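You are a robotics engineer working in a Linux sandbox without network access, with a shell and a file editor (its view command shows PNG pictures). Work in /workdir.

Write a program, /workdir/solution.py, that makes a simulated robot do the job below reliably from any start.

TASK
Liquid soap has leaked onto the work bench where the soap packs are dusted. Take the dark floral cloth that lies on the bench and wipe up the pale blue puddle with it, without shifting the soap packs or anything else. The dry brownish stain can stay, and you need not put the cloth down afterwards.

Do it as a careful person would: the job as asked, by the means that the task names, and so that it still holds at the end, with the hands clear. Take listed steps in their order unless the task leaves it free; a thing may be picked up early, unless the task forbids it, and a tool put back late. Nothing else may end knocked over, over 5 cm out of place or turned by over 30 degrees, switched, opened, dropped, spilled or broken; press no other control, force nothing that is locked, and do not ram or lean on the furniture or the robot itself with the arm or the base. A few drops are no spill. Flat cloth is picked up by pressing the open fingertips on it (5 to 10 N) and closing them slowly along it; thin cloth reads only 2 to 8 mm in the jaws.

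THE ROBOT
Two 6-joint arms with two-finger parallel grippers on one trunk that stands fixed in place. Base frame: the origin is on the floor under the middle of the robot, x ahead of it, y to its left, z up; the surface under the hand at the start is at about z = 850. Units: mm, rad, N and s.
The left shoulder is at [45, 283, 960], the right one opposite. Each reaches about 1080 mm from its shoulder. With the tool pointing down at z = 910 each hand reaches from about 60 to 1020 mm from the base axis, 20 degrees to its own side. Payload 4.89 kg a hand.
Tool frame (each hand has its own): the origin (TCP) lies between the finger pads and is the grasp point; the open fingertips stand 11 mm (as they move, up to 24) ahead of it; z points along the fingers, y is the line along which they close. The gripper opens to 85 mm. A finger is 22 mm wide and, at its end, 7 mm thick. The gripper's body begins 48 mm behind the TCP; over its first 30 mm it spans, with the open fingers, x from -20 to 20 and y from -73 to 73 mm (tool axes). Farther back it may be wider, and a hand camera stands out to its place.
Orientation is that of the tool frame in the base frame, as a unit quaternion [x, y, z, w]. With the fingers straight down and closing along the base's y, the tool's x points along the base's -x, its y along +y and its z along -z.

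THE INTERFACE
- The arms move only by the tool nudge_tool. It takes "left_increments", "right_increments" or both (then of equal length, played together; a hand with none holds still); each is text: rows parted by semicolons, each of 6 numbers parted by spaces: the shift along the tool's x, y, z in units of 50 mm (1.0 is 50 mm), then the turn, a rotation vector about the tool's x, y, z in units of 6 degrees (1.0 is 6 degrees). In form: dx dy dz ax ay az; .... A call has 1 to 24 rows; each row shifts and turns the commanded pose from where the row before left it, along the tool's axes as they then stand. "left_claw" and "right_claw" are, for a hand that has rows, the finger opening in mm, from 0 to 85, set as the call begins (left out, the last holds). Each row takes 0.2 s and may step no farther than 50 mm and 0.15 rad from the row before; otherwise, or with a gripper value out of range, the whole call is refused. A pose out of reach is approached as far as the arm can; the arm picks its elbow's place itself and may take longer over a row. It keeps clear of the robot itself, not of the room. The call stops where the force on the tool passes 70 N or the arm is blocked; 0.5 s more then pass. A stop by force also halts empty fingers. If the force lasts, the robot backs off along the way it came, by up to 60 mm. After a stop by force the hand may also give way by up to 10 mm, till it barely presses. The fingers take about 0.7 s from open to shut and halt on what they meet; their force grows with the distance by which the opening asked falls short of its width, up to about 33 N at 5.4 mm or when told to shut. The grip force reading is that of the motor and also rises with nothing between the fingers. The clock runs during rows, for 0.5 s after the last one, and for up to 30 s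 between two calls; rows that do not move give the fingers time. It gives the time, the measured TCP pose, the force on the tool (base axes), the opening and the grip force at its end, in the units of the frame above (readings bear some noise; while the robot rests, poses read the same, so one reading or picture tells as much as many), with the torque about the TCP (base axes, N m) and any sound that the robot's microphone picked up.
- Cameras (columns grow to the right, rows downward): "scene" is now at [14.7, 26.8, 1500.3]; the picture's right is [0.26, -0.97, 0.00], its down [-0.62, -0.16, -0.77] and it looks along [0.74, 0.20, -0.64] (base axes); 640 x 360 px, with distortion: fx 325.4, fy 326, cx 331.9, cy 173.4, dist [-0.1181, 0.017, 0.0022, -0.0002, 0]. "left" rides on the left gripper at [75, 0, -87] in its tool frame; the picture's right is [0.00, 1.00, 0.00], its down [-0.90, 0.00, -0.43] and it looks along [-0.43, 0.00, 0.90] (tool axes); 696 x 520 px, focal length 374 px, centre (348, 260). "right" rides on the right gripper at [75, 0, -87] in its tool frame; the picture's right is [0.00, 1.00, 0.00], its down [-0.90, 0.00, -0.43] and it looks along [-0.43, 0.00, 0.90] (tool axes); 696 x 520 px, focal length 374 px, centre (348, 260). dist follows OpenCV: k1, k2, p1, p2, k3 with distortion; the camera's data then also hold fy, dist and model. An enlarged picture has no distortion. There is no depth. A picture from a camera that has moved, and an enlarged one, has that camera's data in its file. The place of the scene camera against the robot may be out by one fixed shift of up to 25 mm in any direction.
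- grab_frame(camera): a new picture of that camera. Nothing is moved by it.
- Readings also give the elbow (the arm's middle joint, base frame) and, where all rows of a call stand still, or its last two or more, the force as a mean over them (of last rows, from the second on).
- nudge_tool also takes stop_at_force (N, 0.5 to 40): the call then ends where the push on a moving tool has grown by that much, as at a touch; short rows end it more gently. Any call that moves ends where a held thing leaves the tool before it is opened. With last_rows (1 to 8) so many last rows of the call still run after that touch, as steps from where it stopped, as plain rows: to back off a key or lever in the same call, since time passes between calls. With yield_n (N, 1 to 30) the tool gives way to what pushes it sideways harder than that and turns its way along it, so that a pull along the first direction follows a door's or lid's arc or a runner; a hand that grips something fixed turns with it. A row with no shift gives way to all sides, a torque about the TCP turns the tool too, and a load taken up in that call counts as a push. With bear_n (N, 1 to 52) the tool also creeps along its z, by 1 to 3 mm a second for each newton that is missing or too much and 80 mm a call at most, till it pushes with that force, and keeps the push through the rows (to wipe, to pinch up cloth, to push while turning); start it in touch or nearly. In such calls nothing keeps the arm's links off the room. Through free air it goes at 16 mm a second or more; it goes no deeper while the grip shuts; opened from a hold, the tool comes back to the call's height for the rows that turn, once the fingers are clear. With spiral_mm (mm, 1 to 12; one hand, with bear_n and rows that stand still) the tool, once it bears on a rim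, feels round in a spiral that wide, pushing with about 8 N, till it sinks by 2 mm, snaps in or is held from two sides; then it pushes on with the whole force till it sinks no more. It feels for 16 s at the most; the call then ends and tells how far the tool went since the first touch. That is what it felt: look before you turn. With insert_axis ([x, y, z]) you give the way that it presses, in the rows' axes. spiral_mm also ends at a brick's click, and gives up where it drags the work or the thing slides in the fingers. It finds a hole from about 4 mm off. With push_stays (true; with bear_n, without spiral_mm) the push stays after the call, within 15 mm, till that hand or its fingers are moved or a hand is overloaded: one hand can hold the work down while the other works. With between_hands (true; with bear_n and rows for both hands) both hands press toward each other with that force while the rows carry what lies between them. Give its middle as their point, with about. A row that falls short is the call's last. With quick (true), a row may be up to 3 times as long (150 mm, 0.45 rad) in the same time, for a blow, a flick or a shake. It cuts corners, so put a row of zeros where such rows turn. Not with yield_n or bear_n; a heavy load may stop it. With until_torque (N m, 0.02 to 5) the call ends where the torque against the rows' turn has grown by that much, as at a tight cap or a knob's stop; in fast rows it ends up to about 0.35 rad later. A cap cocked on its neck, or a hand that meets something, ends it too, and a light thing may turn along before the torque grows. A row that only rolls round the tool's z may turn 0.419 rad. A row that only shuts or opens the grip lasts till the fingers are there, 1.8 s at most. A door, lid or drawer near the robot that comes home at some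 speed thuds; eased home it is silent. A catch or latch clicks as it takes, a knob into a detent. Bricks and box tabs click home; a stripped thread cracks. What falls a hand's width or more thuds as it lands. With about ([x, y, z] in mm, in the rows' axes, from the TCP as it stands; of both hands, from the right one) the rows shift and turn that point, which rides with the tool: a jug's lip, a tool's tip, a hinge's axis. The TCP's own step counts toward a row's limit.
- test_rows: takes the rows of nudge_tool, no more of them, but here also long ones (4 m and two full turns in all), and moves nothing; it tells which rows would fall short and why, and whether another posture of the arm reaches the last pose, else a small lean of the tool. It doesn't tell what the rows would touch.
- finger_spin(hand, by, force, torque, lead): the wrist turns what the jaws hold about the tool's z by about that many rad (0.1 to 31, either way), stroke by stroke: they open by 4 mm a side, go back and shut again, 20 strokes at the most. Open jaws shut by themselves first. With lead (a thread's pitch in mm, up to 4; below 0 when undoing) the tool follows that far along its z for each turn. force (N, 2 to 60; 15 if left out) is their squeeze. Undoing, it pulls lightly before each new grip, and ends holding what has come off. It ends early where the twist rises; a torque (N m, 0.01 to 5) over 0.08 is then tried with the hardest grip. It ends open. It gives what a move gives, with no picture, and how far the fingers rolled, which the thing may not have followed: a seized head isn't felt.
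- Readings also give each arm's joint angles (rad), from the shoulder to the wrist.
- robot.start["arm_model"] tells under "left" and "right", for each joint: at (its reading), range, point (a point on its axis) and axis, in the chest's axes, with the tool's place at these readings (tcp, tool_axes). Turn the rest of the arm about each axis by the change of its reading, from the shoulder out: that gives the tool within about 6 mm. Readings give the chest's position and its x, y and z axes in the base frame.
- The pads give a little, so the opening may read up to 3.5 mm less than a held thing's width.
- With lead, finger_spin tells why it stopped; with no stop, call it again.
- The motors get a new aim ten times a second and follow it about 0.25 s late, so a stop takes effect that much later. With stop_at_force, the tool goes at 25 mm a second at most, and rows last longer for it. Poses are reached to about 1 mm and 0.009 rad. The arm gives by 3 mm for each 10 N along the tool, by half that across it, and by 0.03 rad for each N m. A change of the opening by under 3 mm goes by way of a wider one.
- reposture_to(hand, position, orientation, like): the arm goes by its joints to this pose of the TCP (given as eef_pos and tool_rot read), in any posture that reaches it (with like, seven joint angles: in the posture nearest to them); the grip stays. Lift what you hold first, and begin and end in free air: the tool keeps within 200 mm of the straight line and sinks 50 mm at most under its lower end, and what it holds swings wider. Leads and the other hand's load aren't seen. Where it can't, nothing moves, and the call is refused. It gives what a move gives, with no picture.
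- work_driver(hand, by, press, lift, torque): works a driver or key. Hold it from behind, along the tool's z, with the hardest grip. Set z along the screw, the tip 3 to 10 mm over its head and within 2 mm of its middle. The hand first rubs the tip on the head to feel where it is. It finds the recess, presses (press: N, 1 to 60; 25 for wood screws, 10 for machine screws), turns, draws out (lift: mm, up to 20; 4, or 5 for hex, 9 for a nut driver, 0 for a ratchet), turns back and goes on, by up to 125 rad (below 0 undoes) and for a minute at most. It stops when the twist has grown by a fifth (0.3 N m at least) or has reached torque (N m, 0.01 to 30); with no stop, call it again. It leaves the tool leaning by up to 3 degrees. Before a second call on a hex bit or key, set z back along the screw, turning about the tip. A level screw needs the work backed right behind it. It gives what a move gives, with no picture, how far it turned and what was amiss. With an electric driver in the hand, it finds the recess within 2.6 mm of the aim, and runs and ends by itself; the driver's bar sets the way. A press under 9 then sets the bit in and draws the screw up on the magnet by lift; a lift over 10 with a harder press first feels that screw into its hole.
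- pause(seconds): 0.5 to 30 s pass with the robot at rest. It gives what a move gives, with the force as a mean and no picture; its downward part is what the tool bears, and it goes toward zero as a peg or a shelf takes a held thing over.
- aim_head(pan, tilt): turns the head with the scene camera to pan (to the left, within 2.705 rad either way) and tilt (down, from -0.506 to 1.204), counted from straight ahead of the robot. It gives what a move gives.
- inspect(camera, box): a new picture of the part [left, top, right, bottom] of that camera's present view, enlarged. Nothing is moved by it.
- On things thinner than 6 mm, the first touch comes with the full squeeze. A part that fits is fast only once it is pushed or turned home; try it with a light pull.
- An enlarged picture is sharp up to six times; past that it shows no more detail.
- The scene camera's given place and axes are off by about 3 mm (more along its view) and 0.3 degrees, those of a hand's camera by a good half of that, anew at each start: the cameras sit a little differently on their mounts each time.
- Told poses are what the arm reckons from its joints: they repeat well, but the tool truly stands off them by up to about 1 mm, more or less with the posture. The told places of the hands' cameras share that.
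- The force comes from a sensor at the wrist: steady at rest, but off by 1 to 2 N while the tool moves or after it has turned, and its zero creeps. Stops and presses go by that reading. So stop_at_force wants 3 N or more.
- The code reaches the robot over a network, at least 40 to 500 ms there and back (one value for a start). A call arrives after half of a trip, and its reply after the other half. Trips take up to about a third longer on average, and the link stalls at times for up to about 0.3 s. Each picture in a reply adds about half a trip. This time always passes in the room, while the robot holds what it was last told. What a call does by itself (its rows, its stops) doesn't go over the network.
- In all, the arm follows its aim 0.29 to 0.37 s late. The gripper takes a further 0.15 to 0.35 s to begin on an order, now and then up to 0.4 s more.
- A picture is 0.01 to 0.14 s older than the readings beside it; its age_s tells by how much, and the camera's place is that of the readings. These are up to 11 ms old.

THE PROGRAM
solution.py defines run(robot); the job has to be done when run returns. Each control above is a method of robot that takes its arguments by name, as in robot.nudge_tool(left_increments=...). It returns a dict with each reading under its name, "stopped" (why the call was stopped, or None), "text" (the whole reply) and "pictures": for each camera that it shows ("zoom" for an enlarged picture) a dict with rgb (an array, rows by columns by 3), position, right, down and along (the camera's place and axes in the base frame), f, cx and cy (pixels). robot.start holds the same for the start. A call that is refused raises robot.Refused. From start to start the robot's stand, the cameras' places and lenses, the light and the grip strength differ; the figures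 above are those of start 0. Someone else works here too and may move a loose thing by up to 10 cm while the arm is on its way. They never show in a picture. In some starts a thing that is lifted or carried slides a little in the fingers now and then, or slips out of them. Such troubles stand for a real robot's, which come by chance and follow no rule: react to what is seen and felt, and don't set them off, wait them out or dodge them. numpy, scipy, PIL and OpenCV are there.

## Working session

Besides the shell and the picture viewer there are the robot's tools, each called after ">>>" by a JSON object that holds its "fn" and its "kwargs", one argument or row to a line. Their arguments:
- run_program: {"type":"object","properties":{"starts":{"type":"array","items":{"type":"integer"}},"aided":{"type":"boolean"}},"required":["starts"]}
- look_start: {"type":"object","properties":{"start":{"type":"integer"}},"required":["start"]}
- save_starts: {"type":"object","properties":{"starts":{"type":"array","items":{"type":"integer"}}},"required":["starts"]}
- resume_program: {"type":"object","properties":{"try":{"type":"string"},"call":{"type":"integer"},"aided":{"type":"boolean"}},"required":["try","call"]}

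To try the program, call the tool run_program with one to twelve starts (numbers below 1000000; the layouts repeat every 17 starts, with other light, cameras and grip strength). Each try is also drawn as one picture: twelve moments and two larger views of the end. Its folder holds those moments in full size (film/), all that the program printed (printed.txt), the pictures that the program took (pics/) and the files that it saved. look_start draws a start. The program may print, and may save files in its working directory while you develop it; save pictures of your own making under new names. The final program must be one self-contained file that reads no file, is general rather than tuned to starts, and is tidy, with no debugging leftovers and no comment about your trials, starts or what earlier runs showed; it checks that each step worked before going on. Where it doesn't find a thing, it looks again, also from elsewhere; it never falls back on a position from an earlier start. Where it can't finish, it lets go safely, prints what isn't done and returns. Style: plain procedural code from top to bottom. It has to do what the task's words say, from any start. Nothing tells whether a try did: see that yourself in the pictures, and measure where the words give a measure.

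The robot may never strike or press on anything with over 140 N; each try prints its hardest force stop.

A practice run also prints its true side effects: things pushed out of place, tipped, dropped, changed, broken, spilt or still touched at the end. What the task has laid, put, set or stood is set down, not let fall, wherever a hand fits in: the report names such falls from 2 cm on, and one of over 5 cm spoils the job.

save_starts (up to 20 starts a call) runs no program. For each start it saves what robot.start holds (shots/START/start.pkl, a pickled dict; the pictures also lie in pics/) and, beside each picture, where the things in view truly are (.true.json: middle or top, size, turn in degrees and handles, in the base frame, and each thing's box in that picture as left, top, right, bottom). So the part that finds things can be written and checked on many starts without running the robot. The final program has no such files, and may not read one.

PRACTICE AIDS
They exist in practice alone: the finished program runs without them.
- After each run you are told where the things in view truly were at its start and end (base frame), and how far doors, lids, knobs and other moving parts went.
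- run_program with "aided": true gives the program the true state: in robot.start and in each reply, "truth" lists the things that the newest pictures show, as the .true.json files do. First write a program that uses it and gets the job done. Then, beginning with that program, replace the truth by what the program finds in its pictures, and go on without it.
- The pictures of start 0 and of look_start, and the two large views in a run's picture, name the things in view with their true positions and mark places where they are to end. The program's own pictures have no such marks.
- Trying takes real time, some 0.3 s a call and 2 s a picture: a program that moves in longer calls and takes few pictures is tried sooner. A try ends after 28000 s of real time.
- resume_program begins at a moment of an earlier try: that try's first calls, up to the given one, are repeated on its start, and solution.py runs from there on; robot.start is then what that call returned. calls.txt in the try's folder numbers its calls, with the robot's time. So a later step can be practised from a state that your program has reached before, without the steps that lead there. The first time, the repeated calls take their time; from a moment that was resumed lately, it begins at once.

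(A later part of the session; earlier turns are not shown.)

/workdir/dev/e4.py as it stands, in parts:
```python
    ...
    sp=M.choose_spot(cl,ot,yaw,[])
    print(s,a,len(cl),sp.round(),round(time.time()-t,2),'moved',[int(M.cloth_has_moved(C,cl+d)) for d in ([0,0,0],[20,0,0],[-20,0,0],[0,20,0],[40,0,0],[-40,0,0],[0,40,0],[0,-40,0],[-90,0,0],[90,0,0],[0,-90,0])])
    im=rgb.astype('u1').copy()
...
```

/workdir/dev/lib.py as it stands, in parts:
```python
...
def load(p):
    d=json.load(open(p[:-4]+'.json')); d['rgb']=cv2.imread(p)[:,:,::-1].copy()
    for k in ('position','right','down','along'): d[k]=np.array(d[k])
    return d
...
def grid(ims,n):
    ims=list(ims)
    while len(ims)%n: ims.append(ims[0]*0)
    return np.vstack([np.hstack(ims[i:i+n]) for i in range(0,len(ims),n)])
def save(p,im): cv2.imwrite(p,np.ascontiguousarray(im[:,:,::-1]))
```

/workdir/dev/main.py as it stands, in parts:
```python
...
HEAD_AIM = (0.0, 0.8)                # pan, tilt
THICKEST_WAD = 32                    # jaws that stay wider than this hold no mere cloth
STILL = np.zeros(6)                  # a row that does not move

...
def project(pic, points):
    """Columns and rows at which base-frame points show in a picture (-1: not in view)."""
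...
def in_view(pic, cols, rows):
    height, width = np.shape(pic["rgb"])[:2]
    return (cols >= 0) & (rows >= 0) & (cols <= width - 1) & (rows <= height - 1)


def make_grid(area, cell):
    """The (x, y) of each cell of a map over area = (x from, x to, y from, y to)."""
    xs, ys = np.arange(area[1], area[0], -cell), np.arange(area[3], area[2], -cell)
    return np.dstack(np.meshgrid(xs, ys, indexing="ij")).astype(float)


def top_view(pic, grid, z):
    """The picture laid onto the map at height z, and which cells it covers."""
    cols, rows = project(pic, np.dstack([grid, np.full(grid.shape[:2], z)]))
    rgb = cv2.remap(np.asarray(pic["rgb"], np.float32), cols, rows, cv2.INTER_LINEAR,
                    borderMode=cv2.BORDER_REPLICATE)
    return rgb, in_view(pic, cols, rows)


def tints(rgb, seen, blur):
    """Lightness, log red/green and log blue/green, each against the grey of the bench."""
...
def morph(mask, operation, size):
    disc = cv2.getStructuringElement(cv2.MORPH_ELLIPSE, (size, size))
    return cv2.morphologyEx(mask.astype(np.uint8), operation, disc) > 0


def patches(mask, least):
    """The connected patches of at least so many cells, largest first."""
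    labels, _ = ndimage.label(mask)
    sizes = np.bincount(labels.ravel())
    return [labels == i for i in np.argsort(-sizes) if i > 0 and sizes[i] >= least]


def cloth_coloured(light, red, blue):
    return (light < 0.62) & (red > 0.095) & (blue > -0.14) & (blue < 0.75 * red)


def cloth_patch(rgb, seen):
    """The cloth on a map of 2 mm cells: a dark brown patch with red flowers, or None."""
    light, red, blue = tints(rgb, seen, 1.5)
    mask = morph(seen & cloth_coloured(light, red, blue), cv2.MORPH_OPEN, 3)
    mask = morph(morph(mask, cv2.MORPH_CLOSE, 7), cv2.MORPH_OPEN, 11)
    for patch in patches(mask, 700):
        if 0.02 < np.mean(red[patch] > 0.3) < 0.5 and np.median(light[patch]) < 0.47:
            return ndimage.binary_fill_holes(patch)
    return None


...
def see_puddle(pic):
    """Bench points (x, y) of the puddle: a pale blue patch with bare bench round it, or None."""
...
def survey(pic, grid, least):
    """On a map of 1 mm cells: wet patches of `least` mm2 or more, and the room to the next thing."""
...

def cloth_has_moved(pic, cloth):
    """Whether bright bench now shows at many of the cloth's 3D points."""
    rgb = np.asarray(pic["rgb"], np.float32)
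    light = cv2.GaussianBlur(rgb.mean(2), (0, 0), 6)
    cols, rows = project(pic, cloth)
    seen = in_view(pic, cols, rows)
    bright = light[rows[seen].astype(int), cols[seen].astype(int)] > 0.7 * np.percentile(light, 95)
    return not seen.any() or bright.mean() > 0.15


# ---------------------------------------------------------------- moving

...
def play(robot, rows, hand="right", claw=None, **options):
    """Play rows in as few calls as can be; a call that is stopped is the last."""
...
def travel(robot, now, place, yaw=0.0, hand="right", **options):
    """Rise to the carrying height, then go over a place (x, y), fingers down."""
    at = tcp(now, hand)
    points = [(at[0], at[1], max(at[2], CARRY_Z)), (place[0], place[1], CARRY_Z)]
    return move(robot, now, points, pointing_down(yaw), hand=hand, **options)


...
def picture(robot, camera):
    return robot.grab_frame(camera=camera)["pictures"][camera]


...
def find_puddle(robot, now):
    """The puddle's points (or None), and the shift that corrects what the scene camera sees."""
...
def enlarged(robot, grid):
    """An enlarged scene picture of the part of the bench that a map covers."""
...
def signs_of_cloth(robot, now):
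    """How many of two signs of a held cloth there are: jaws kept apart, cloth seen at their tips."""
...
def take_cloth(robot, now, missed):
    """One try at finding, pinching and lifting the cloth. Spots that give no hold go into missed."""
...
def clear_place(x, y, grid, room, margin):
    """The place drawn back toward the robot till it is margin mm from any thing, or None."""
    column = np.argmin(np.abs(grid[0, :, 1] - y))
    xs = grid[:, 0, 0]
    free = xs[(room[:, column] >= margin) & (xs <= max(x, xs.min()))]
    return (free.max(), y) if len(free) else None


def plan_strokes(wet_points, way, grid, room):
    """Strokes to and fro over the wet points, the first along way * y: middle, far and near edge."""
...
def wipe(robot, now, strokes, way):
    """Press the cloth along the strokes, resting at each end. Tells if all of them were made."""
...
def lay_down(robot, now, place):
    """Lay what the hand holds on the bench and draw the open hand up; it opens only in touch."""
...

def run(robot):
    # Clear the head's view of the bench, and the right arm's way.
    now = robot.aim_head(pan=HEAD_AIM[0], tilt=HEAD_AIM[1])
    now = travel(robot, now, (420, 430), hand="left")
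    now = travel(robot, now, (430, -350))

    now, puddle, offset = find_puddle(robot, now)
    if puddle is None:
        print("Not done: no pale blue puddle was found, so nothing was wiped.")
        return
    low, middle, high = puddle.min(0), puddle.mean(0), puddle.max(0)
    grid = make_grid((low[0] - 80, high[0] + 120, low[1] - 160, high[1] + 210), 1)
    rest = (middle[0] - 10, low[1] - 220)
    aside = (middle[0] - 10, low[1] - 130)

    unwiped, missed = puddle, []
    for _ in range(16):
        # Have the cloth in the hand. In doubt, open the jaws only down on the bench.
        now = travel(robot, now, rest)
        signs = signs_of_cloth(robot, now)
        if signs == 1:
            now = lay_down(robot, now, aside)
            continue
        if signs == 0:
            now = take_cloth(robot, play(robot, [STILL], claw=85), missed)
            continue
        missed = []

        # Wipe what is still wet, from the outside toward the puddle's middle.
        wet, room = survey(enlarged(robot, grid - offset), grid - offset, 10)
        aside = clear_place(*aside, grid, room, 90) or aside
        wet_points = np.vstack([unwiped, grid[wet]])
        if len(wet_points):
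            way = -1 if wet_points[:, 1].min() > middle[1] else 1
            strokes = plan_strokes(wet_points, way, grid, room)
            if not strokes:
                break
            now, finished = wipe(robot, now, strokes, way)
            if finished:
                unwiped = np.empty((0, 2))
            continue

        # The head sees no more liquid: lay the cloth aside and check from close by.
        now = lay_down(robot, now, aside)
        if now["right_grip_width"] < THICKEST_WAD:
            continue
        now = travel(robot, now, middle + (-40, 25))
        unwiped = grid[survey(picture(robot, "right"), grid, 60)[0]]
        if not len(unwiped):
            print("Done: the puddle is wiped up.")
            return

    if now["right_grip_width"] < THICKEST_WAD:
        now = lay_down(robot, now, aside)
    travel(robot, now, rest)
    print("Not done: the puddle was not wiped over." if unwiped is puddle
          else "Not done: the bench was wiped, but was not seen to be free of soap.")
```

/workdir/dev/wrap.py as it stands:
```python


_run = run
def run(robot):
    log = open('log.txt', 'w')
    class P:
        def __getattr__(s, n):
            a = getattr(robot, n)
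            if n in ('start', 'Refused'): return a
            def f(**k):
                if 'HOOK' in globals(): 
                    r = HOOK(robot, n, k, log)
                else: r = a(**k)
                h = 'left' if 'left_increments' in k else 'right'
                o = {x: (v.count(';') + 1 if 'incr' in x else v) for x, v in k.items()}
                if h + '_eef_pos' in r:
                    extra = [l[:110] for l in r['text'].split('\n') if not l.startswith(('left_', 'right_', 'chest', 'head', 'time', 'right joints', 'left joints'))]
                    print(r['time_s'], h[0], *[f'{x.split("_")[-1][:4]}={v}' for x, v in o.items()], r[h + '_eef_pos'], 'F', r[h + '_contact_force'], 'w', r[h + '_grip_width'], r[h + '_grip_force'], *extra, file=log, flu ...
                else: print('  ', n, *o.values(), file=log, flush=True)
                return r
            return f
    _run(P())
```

View /workdir/dev/t.png

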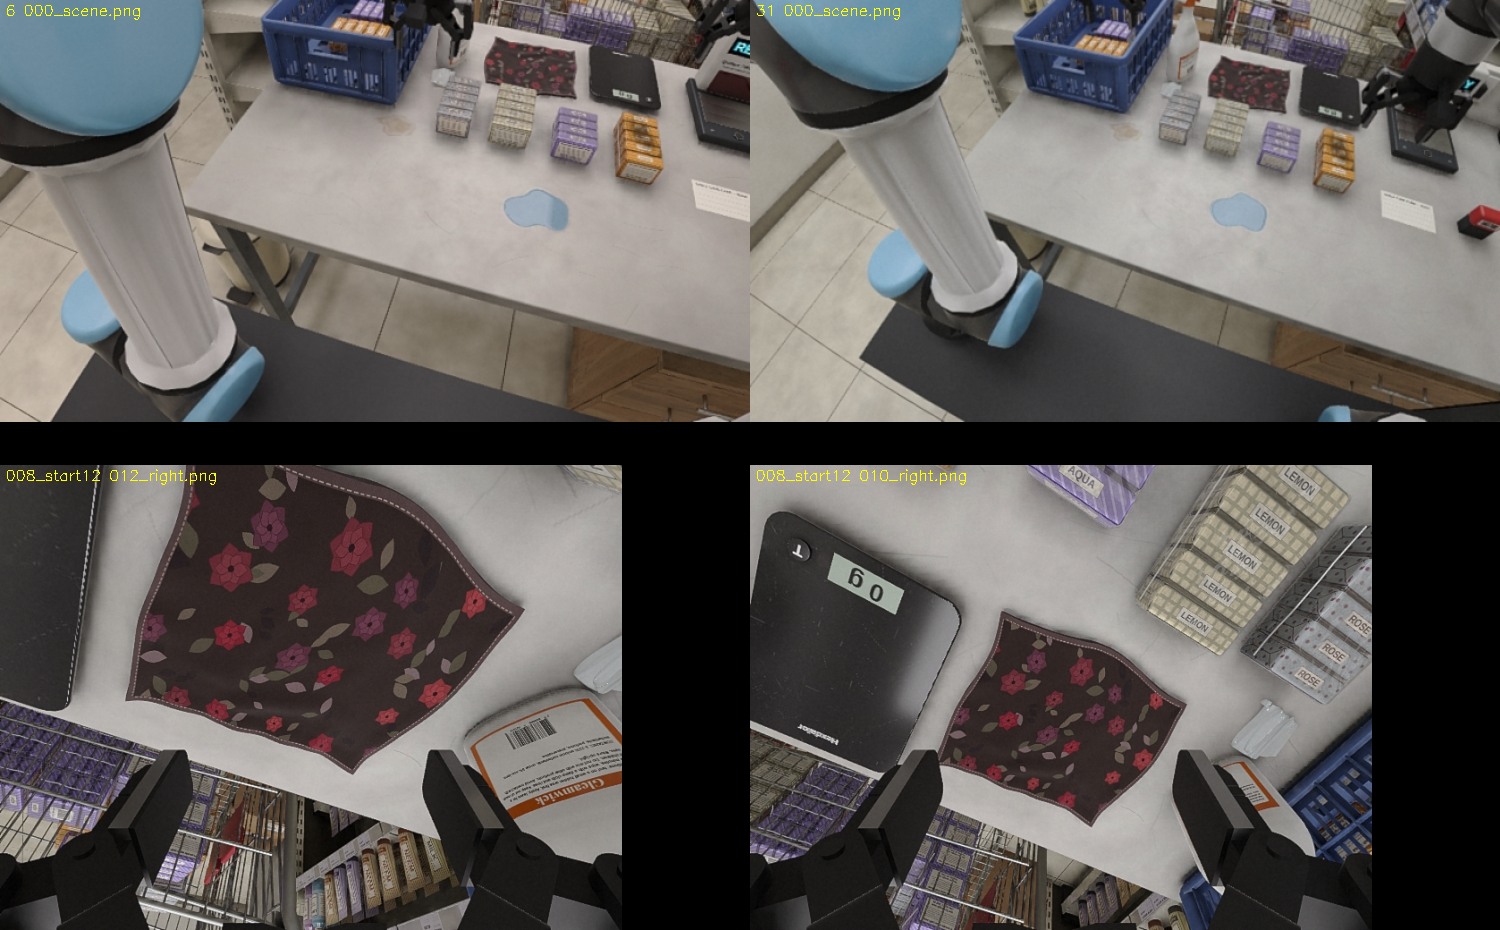

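```bash
cd /workdir/dev && cat > e5.py <<'EOF'
from lib import *
import main as M, time, glob
from scipy import ndimage
def cands(rgb,seen):
    light, red, blue = M.tints(rgb, seen, 1.5)
    mask = M.morph(seen & M.cloth_coloured(light, red, blue), cv2.MORPH_OPEN, 3)
    mask = M.morph(M.morph(mask, cv2.MORPH_CLOSE, 7), cv2.MORPH_OPEN, 11)
    out=[]
    disc = cv2.getStructuringElement(cv2.MORPH_ELLIPSE, (19, 19))
    spots=cv2.morphologyEx(red.astype('f4'),cv2.MORPH_TOPHAT,disc)
    for p in M.patches(mask,700):
        core=M.morph(p,cv2.MORPH_ERODE,5)
        out.append((p,int(p.sum()),round(float(np.mean(red[p]>0.3)),2),round(float(np.median(light[p])),2),round(float(np.mean(spots[core]>0.1)),2), round(float(np.percentile(spots[core],95)),2)))
    return out
g=M.make_grid(M.BENCH_AREA,2)
files=[f'../shots/{s}/pics/000_scene.png' for s in range(37)]+[f for f in sorted(glob.glob('../runs/008*/pics/*scene.png')) if '000_' not in f]
for f in files:
    p=load(f)
    print(f[3:].replace('/pics','').replace('_scene.png',''),*[(g[c[0]].mean(0).round().astype(int).tolist(),*c[1:]) for c in cands(*M.top_view(p,g,854)) if 0.02<c[2]<0.5 and c[3]<0.47])
EOF
python3 e5.py
```

```text
shots/0/000 ([920, -53], 10408, 0.22, 0.36, 0.32, 0.33)
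shots/1/000 ([875, 70], 10720, 0.22, 0.38, 0.29, 0.29)
shots/2/000 ([873, -10], 10298, 0.2, 0.39, 0.3, 0.35)
shots/3/000 ([926, -62], 10559, 0.18, 0.38, 0.29, 0.33)
shots/4/000 ([894, 70], 10948, 0.23, 0.37, 0.3, 0.34)
shots/5/000 ([882, -1], 10762, 0.21, 0.37, 0.3, 0.35)
shots/6/000 ([959, -48], 10673, 0.19, 0.38, 0.29, 0.33)
shots/7/000 ([891, 67], 10442, 0.21, 0.37, 0.3, 0.31)
shots/8/000 ([873, -9], 10694, 0.22, 0.37, 0.29, 0.33)
shots/9/000 ([930, -57], 10689, 0.2, 0.37, 0.3, 0.32)
shots/10/000 ([856, 51], 10101, 0.21, 0.39, 0.31, 0.36)
shots/11/000 ([883, 4], 10572, 0.18, 0.37, 0.29, 0.35)
shots/12/000 ([887, 67], 11015, 0.24, 0.36, 0.31, 0.34)
shots/13/000 ([893, -6], 10836, 0.21, 0.38, 0.29, 0.31)
shots/14/000 ([889, -11], 10932, 0.21, 0.37, 0.3, 0.32)
shots/15/000 ([904, 9], 10623, 0.23, 0.37, 0.29, 0.29)
shots/16/000 ([909, 8], 10835, 0.19, 0.37, 0.3, 0.34)
shots/17/000 ([936, -39], 10696, 0.19, 0.38, 0.28, 0.29)
shots/18/000 ([891, 63], 10472, 0.21, 0.38, 0.3, 0.33)
shots/19/000 ([880, -5], 10719, 0.22, 0.36, 0.3, 0.31)
shots/20/000 ([951, -43], 10511, 0.21, 0.37, 0.29, 0.29)
shots/21/000 ([892, 75], 10623, 0.22, 0.38, 0.29, 0.29)
shots/22/000 ([863, 6], 10445, 0.2, 0.38, 0.29, 0.33)
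shots/23/000 ([939, -59], 10219, 0.2, 0.38, 0.3, 0.3)
shots/24/000 ([866, 60], 10317, 0.21, 0.37, 0.3, 0.3)
shots/25/000 ([892, -1], 10843, 0.22, 0.37, 0.3, 0.31)
shots/26/000 ([943, -48], 10576, 0.2, 0.38, 0.29, 0.28)
shots/27/000 ([870, 68], 10101, 0.19, 0.39, 0.31, 0.33)
shots/28/000 ([874, 14], 10739, 0.23, 0.38, 0.31, 0.3)
shots/29/000 ([886, 63], 10182, 0.22, 0.37, 0.31, 0.31)
shots/30/000 ([885, -7], 10302, 0.19, 0.38, 0.29, 0.34)
shots/31/000 ([887, 21], 10696, 0.21, 0.37, 0.29, 0.31) ([949, -477], 1226, 0.21, 0.16, 0.43, 0.3)
shots/32/000 ([865, 0], 10593, 0.19, 0.39, 0.29, 0.31)
shots/33/000 ([887, -3], 10934, 0.2, 0.37, 0.29, 0.33)
shots/34/000 ([959, -58], 10785, 0.2, 0.37, 0.29, 0.31)
shots/35/000 ([879, 68], 10502, 0.22, 0.39, 0.29, 0.31)
shots/36/000 ([914, 15], 10820, 0.19, 0.39, 0.28, 0.3)
runs/008_start12/005 ([886, 67], 10877, 0.23, 0.35, 0.32, 0.34)
runs/008_start12/026 ([788, 5], 2730, 0.2, 0.34, 0.4, 0.33)
runs/008_start12/047 ([692, -51], 4634, 0.24, 0.31, 0.34, 0.38)
runs/008_start13/005 ([891, -5], 10838, 0.22, 0.37, 0.29, 0.31)
runs/008_start13/026 ([750, -135], 3274, 0.13, 0.36, 0.28, 0.26)
runs/008_start13/046 ([537, -262], 6335, 0.26, 0.27, 0.33, 0.52)
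runs/008_start14/005 ([890, -12], 10873, 0.21, 0.36, 0.3, 0.33)
runs/008_start14/026 ([682, -189], 2922, 0.32, 0.25, 0.4, 0.41)
runs/008_start14/047 ([832, -46], 3732, 0.25, 0.33, 0.39, 0.47)
runs/008_start15/005 ([905, 7], 10573, 0.22, 0.37, 0.3, 0.29)
runs/008_start15/026 ([634, -200], 4987, 0.29, 0.26, 0.36, 0.38)
runs/008_start15/045 ([466, -292], 5049, 0.27, 0.29, 0.37, 0.43)
```

```bash
cd /workdir/dev && cat > e6.py <<'EOF'
from lib import *
import main as M, time, glob
g=M.make_grid((600,1120,-650,200),2)
ims=[]
for f in ['../shots/6/pics/000_scene.png','../shots/31/pics/000_scene.png','../runs/007_start6/pics/005_scene.png','../runs/007_start7/pics/005_scene.png','../runs/008_start14/pics/026_scene.png']:
    p=load(f); rgb,seen=M.top_view(p,g,854)
    l,r,b=M.tints(rgb,seen,1.5)
    m=M.cloth_coloured(l,r,b)&seen
    v=np.zeros_like(rgb); v[m]=(90,90,90); v[m&(r>0.3)]=(255,0,0);  v[m&(r>0.3)&(l>0.28)]=(255,255,0)
    ims+=[np.clip(rgb*1.4,0,255).astype('u1'),v.astype('u1'),np.dstack([np.clip(l*400,0,255)]*3).astype('u1')]
save('t.png',grid(ims,3))
EOF
python3 e6.py
```

```text
(no output)
```

View /workdir/dev/t.png

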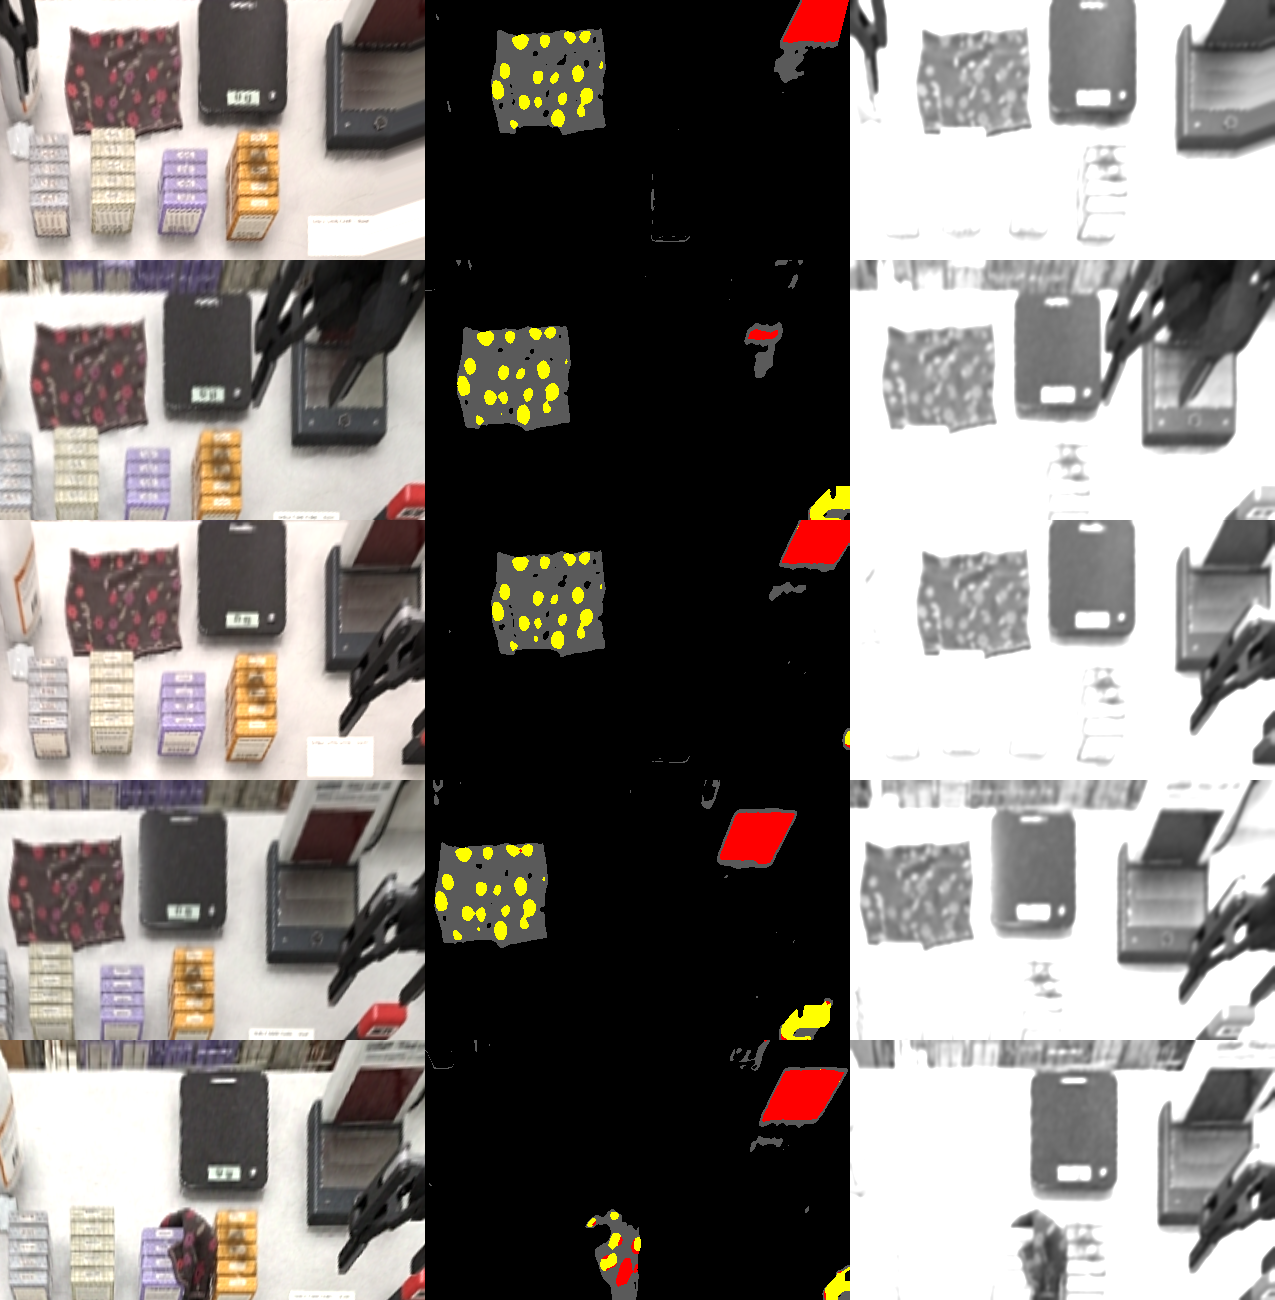

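```bash
cd /workdir/dev && python3 - <<'EOF'
s=open('main.py').read()
s=s.replace('''        if 0.02 < np.mean(red[patch] > 0.3) < 0.5 and np.median(light[patch]) < 0.47:
''','''        flowers = patches(patch & (red > 0.3) & (light > 0.27), 4)
        if len(flowers) > 1 and np.mean(red[patch] > 0.3) < 0.5 and np.median(light[patch]) < 0.47:
''')
s=s.replace("a dark brown patch with red flowers","a dark brown patch with several red flowers")
a=s.index('def cloth_has_moved'); b=s.index('# ---------------------------------------------------------------- moving')
s=s[:a]+'''def cloth_has_moved(pic, cloth):
    """Whether something else than cloth now shows at many of the cloth's 3D points."""
    rgb = np.asarray(pic["rgb"], np.float32)
    mask = cloth_coloured(*tints(rgb, np.ones(rgb.shape[:2], bool), 3.0))
    mask = morph(mask, cv2.MORPH_CLOSE, 31)
    cols, rows = project(pic, cloth)
    seen = in_view(pic, cols, rows) & (rows < FINGER_ROW)
    return not seen.any() or mask[rows[seen].astype(int), cols[seen].astype(int)].mean() < 0.88


'''+s[b:]
s=s.replace('''STILL = np.zeros(6) ''','''FINGER_ROW = 315                     # in a hand's picture, the open fingers show below this row
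STILL = np.zeros(6) ''')
open('main.py','w').write(s)
e=open('e4.py').read()
e=e.replace("int(M.cloth_has_moved(C,cl+d))","frac(C,cl+d)")
e=e.replace("ims=[]",'''ims=[]
def frac(pic,cloth):
    rgb = np.asarray(pic["rgb"], np.float32)
    mask = M.cloth_coloured(*M.tints(rgb, np.ones(rgb.shape[:2], bool), 3.0))
    mask = M.morph(mask, cv2.MORPH_CLOSE, 31)
    cols, rows = M.project(pic, cloth)
    seen = M.in_view(pic, cols, rows) & (rows < M.FINGER_ROW)
    return round(float(mask[rows[seen].astype(int), cols[seen].astype(int)].mean()),2)
''',1)
open('e4.py','w').write(e)
EOF
python3 e4.py
```

```text
12 7 8653 [862.  49. 857.] 0.23 moved [1.0, 0.96, 0.93, 0.96, 0.91, 0.87, 0.89, 0.83, 0.76, 0.81, 0.62]
13 7 9360 [861.   0. 856.] 0.2 moved [1.0, 0.97, 0.93, 0.97, 0.92, 0.87, 0.9, 0.83, 0.76, 0.85, 0.61]
14 7 9241 [859.   1. 852.] 0.29 moved [1.0, 0.97, 0.93, 0.96, 0.92, 0.87, 0.89, 0.83, 0.76, 0.85, 0.62]
15 7 9680 [859.  -2. 863.] 0.42 moved [1.0, 0.96, 0.95, 0.96, 0.92, 0.89, 0.89, 0.82, 0.78, 0.85, 0.63]
12 28 2927 [748. -13. 891.] 0.37 moved [1.0, 0.96, 0.82, 0.79, 0.9, 0.68, 0.47, 0.3, 0.57, 0.77, 0.0]
12 49 5694 [616. -66. 936.] 0.21 moved [1.0, 0.88, 0.79, 0.89, 0.8, 0.65, 0.75, 0.57, 0.31, 0.52, 0.13]
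13 28 4330 [ 709. -114.  898.] 0.2 moved [1.0, 0.9, 0.78, 0.91, 0.76, 0.64, 0.73, 0.49, 0.54, 0.39, 0.1]
13 48 5182 [ 496. -237.  873.] 0.14 moved [1.0, 0.99, 0.94, 0.88, 0.99, 0.87, 0.68, 0.54, 0.7, 0.97, 0.12]
14 28 2951 [ 623. -159.  933.] 0.17 moved [0.99, 0.88, 0.8, 0.81, 0.77, 0.64, 0.5, 0.27, 0.58, 0.66, 0.0]
14 49 3340 [783. -29. 893.] 0.17 moved [1.0, 0.92, 0.87, 0.84, 0.86, 0.77, 0.57, 0.39, 0.6, 0.67, 0.03]
15 28 3653 [ 533. -208.  914.] 0.16 moved [1.0, 0.96, 0.89, 0.8, 0.86, 0.76, 0.5, 0.35, 0.56, 0.61, 0.0]
15 47 4631 [ 428. -287.  889.] 0.14 moved [1.0, 0.94, 0.87, 0.84, 0.85, 0.73, 0.61, 0.52, 0.52, 0.8, 0.08]
```

```bash
cd /workdir/dev && sed -i 's/.mean() < 0.88/.mean() < 0.94/' main.py && cat > e7.py <<'EOF'
from lib import *
import main as M, time, glob, sys
ims=[]
for d in sys.argv[1:]:
    fs=sorted(glob.glob(d+'/pics/*.png'))
    rough=M.see_puddle(load([f for f in fs if 'scene' in f][1]))
    for f in [f for f in fs if 'right' in f][1:]:
        close=M.see_puddle(load(f))
        if close is not None: break
    off=close.mean(0)-rough.mean(0)
    low,high=close.min(0),close.max(0)
    g=M.make_grid((low[0] - 80, high[0] + 120, low[1] - 160, high[1] + 210), 1)
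    z=[f for f in fs if 'zoom' in f]
    for f in [z[0],z[1],z[-1],[f for f in fs if 'right' in f][-1]]:
        p=load(f); gg=g-off if 'zoom' in f else g
        wet,room=M.survey(p,gg,10 if 'zoom' in f else 60)
        im=M.top_view(p,gg,850)[0].astype('u1')
        cv2.drawContours(im,cv2.findContours(wet.astype('u1'),0,1)[0],-1,(255,0,0),1)
        cv2.drawContours(im,cv2.findContours((room==0).astype('u1'),1,1)[0],-1,(0,255,0),1)
        cv2.drawContours(im,cv2.findContours((room<50).astype('u1'),1,1)[0],-1,(255,255,0),1)
        cv2.putText(im,f'{d.split("_")[-1]} {f.split("/")[-1][:-4]} {wet.sum()}',(5,280),0,.6,(0,0,255),1)
        ims.append(cv2.resize(im,(400,240),interpolation=cv2.INTER_AREA))
save('t.png',grid(ims,4))
EOF
python3 e7.py ../runs/007_start*; cat > e8.py <<'EOF'
from lib import *
import main as M, glob
for d in sorted(glob.glob('../runs/00[78]*')):
    o=[]
    for f in sorted(glob.glob(d+'/pics/*right.png')):
        rgb=load(f)['rgb'].astype('f4')
        m=M.cloth_coloured(*M.tints(rgb,np.ones(rgb.shape[:2],bool),3.0))
        o.append(f"{f.split('/')[-1][:3]}:{m[220:330,300:396].mean():.2f}")
    print(d[8:],*o)
EOF
python3 e8.py
```

```text
007_start10 000:0.00 007:0.00 012:0.99 015:0.85 024:0.84 045:0.83 063:0.83 077:0.00
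007_start11 000:0.00 007:0.00 012:0.98 015:0.87 024:0.76 045:0.81 057:0.80 071:0.00
007_start6 000:0.00 007:0.00 012:0.99 015:0.86 025:0.87 046:0.84 058:0.84 072:0.00
007_start7 000:0.00 007:0.00 012:0.99 015:0.85 025:0.86 046:0.87 060:0.00
007_start8 000:0.00 007:0.00 012:0.99 015:0.90 025:0.89 046:0.87 058:0.83 072:0.00
007_start9 000:0.00 007:0.00 012:1.00 015:0.83 024:0.83 045:0.84 063:0.85 077:0.00
008_start12 000:0.00 007:0.99 010:0.99 012:0.88 028:0.58 031:0.65 033:0.54 049:0.58 051:0.73 054:0.78 063:0.96 064:0.96
008_start13 000:0.00 007:0.99 010:1.00 012:0.90 028:0.26 031:0.55 033:0.76 048:0.47 050:0.81 053:0.88 063:0.88 064:0.88
008_start14 000:0.00 007:0.99 010:1.00 012:0.91 028:0.02 030:0.34 033:0.56 049:0.22 052:0.54 054:0.73 064:1.00 065:1.00
008_start15 000:0.00 007:0.99 010:1.00 012:0.92 028:0.07 030:0.49 033:0.83 047:0.73 049:0.88 052:0.74 061:0.90 062:0.90
```

View /workdir/dev/t.png

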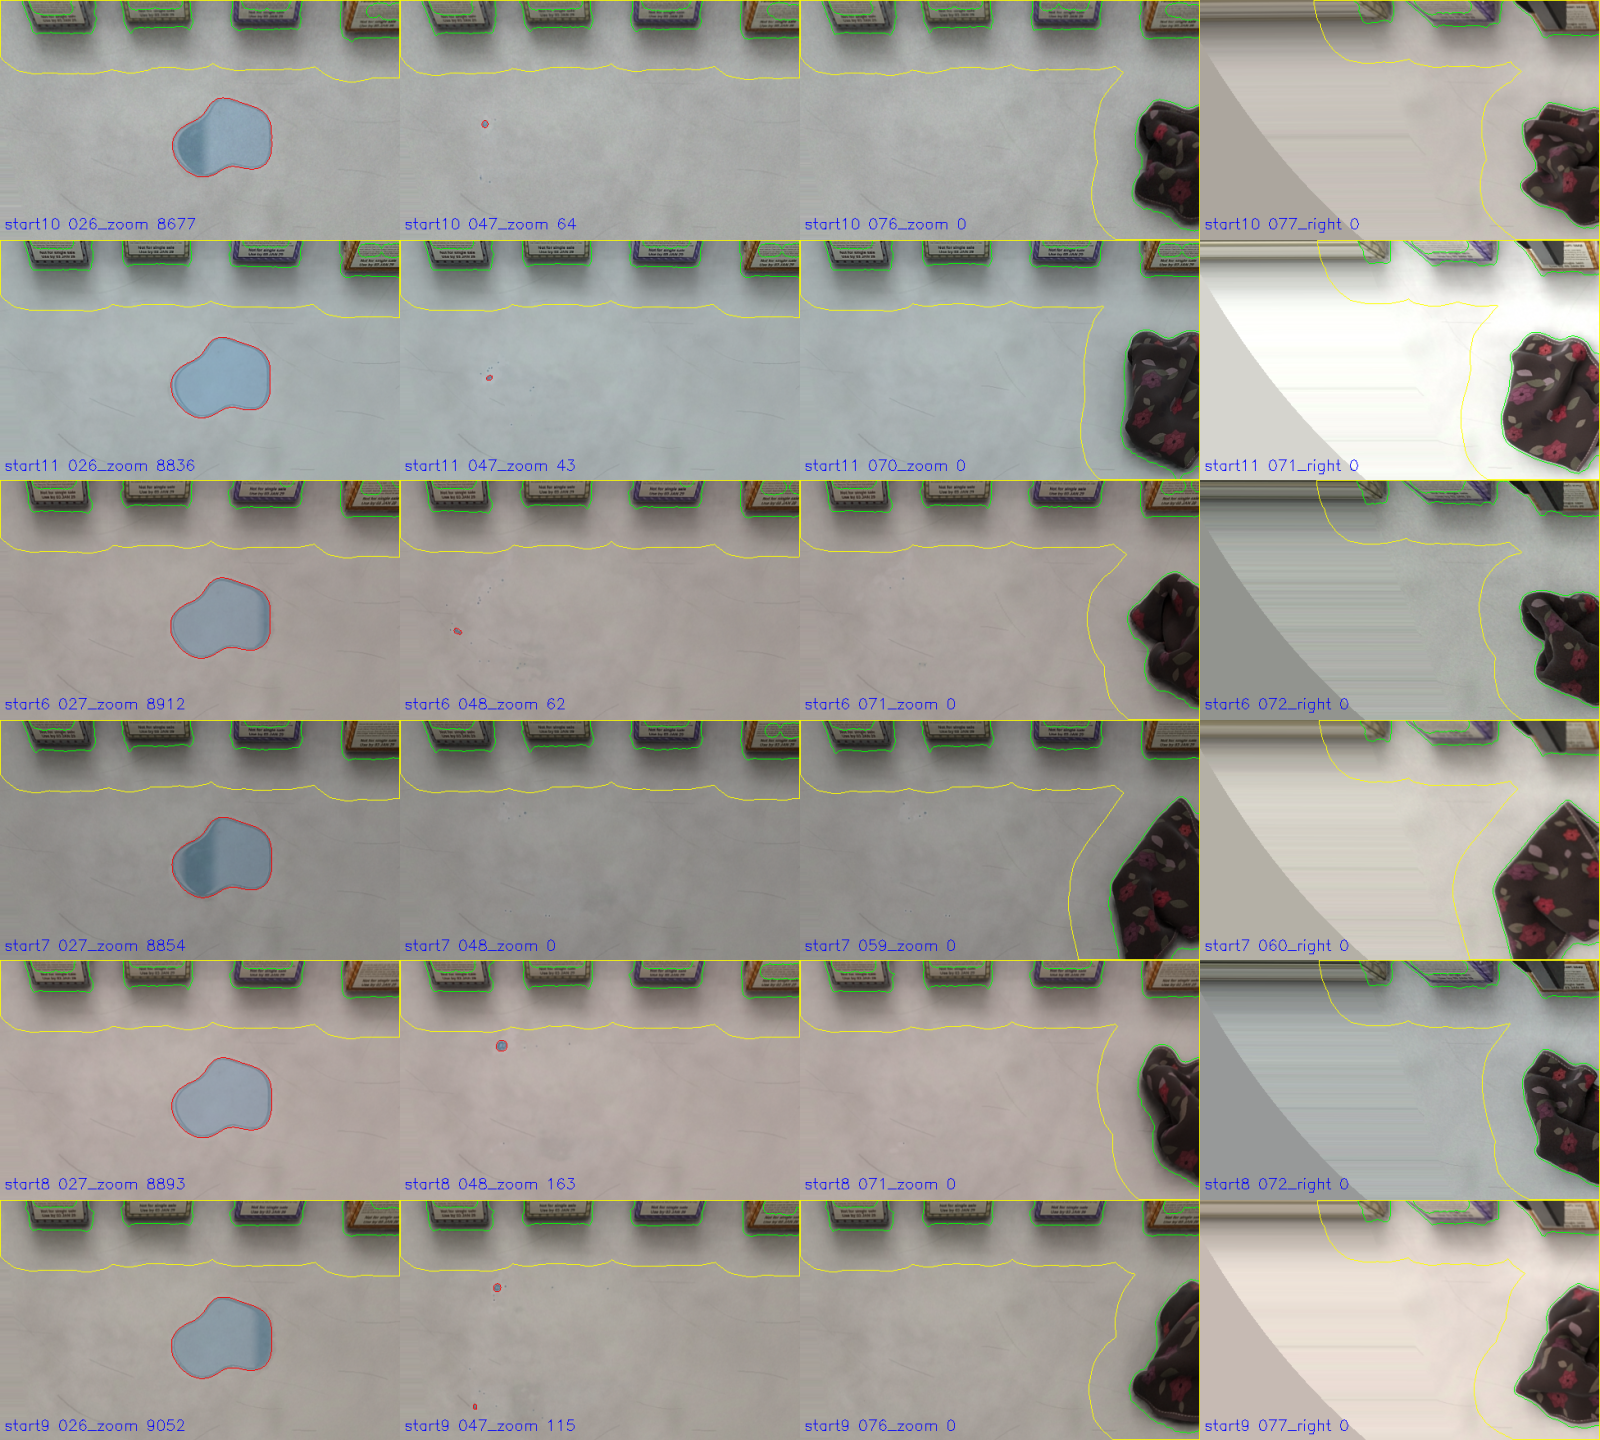

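```bash
cd /workdir/dev && python3 - <<'EOF'
s=open('main.py').read()
a=s.index('def run(robot):')
s=s[:a]+'''def run(robot):
    # Clear the head's view of the bench, and the right arm's way.
    now = robot.aim_head(pan=HEAD_AIM[0], tilt=HEAD_AIM[1])
    now = travel(robot, now, (420, 430), hand="left")
    now = travel(robot, now, (430, -350))

    now, puddle, offset = find_puddle(robot, now)
    if puddle is None:
        print("Not done: no pale blue puddle was found, so nothing was wiped.")
        return
    low, middle, high = puddle.min(0), puddle.mean(0), puddle.max(0)
    grid = make_grid((low[0] - 80, high[0] + 120, low[1] - 160, high[1] + 210), 1)
    rest = (middle[0] - 10, low[1] - 220)
    aside = (middle[0] - 10, low[1] - 130)

    unwiped, missed = puddle, []
    try:
        for _ in range(20):
            # Have the cloth in the hand. In doubt, open the jaws only down on the bench.
            now = travel(robot, now, rest)
            signs = signs_of_cloth(robot, now)
            if signs == 1:
                now = lay_down(robot, now, aside)
                continue
            if signs == 0:
                now = take_cloth(robot, play(robot, [STILL], claw=85), missed)
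                continue
            missed = []

            # Wipe what is still wet, from the outside toward the puddle's middle.
            wet, room = survey(enlarged(robot, grid - offset), grid - offset, 10)
            aside = clear_place(*aside, grid, room, 90) or aside
            wet_points = np.vstack([unwiped, grid[wet]])
            if len(wet_points):
                way = -1 if wet_points[:, 1].min() > middle[1] else 1
                strokes = plan_strokes(wet_points, way, grid, room)
                if not strokes:
                    break
                now, finished = wipe(robot, now, strokes, way)
                if finished:
                    unwiped = np.empty((0, 2))
                continue

            # The head sees no more liquid: lay the cloth aside and check from close by.
            now = lay_down(robot, now, aside)
            if now["right_grip_width"] < THICKEST_WAD:
                continue
            now = travel(robot, now, middle + (-40, 25))
            unwiped = grid[survey(picture(robot, "right"), grid, 60)[0]]
            if not len(unwiped):
                print("Done: the puddle is wiped up.")
                return
    except robot.Refused as refusal:
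        print("The robot refused a call:", refusal)
        now = robot.pause(seconds=0.5)

    if now["right_grip_width"] < THICKEST_WAD:
        now = lay_down(robot, now, aside)
    travel(robot, now, rest)
    print("Not done: the puddle was not wiped over." if unwiped is puddle
          else "Not done: the bench was wiped, but was not seen to be free of soap.")
'''
open('main.py','w').write(s)
EOF
cd .. && cat dev/main.py dev/wrap.py > solution.py && python3 -c "import solution"
```

```text
(no output)
```

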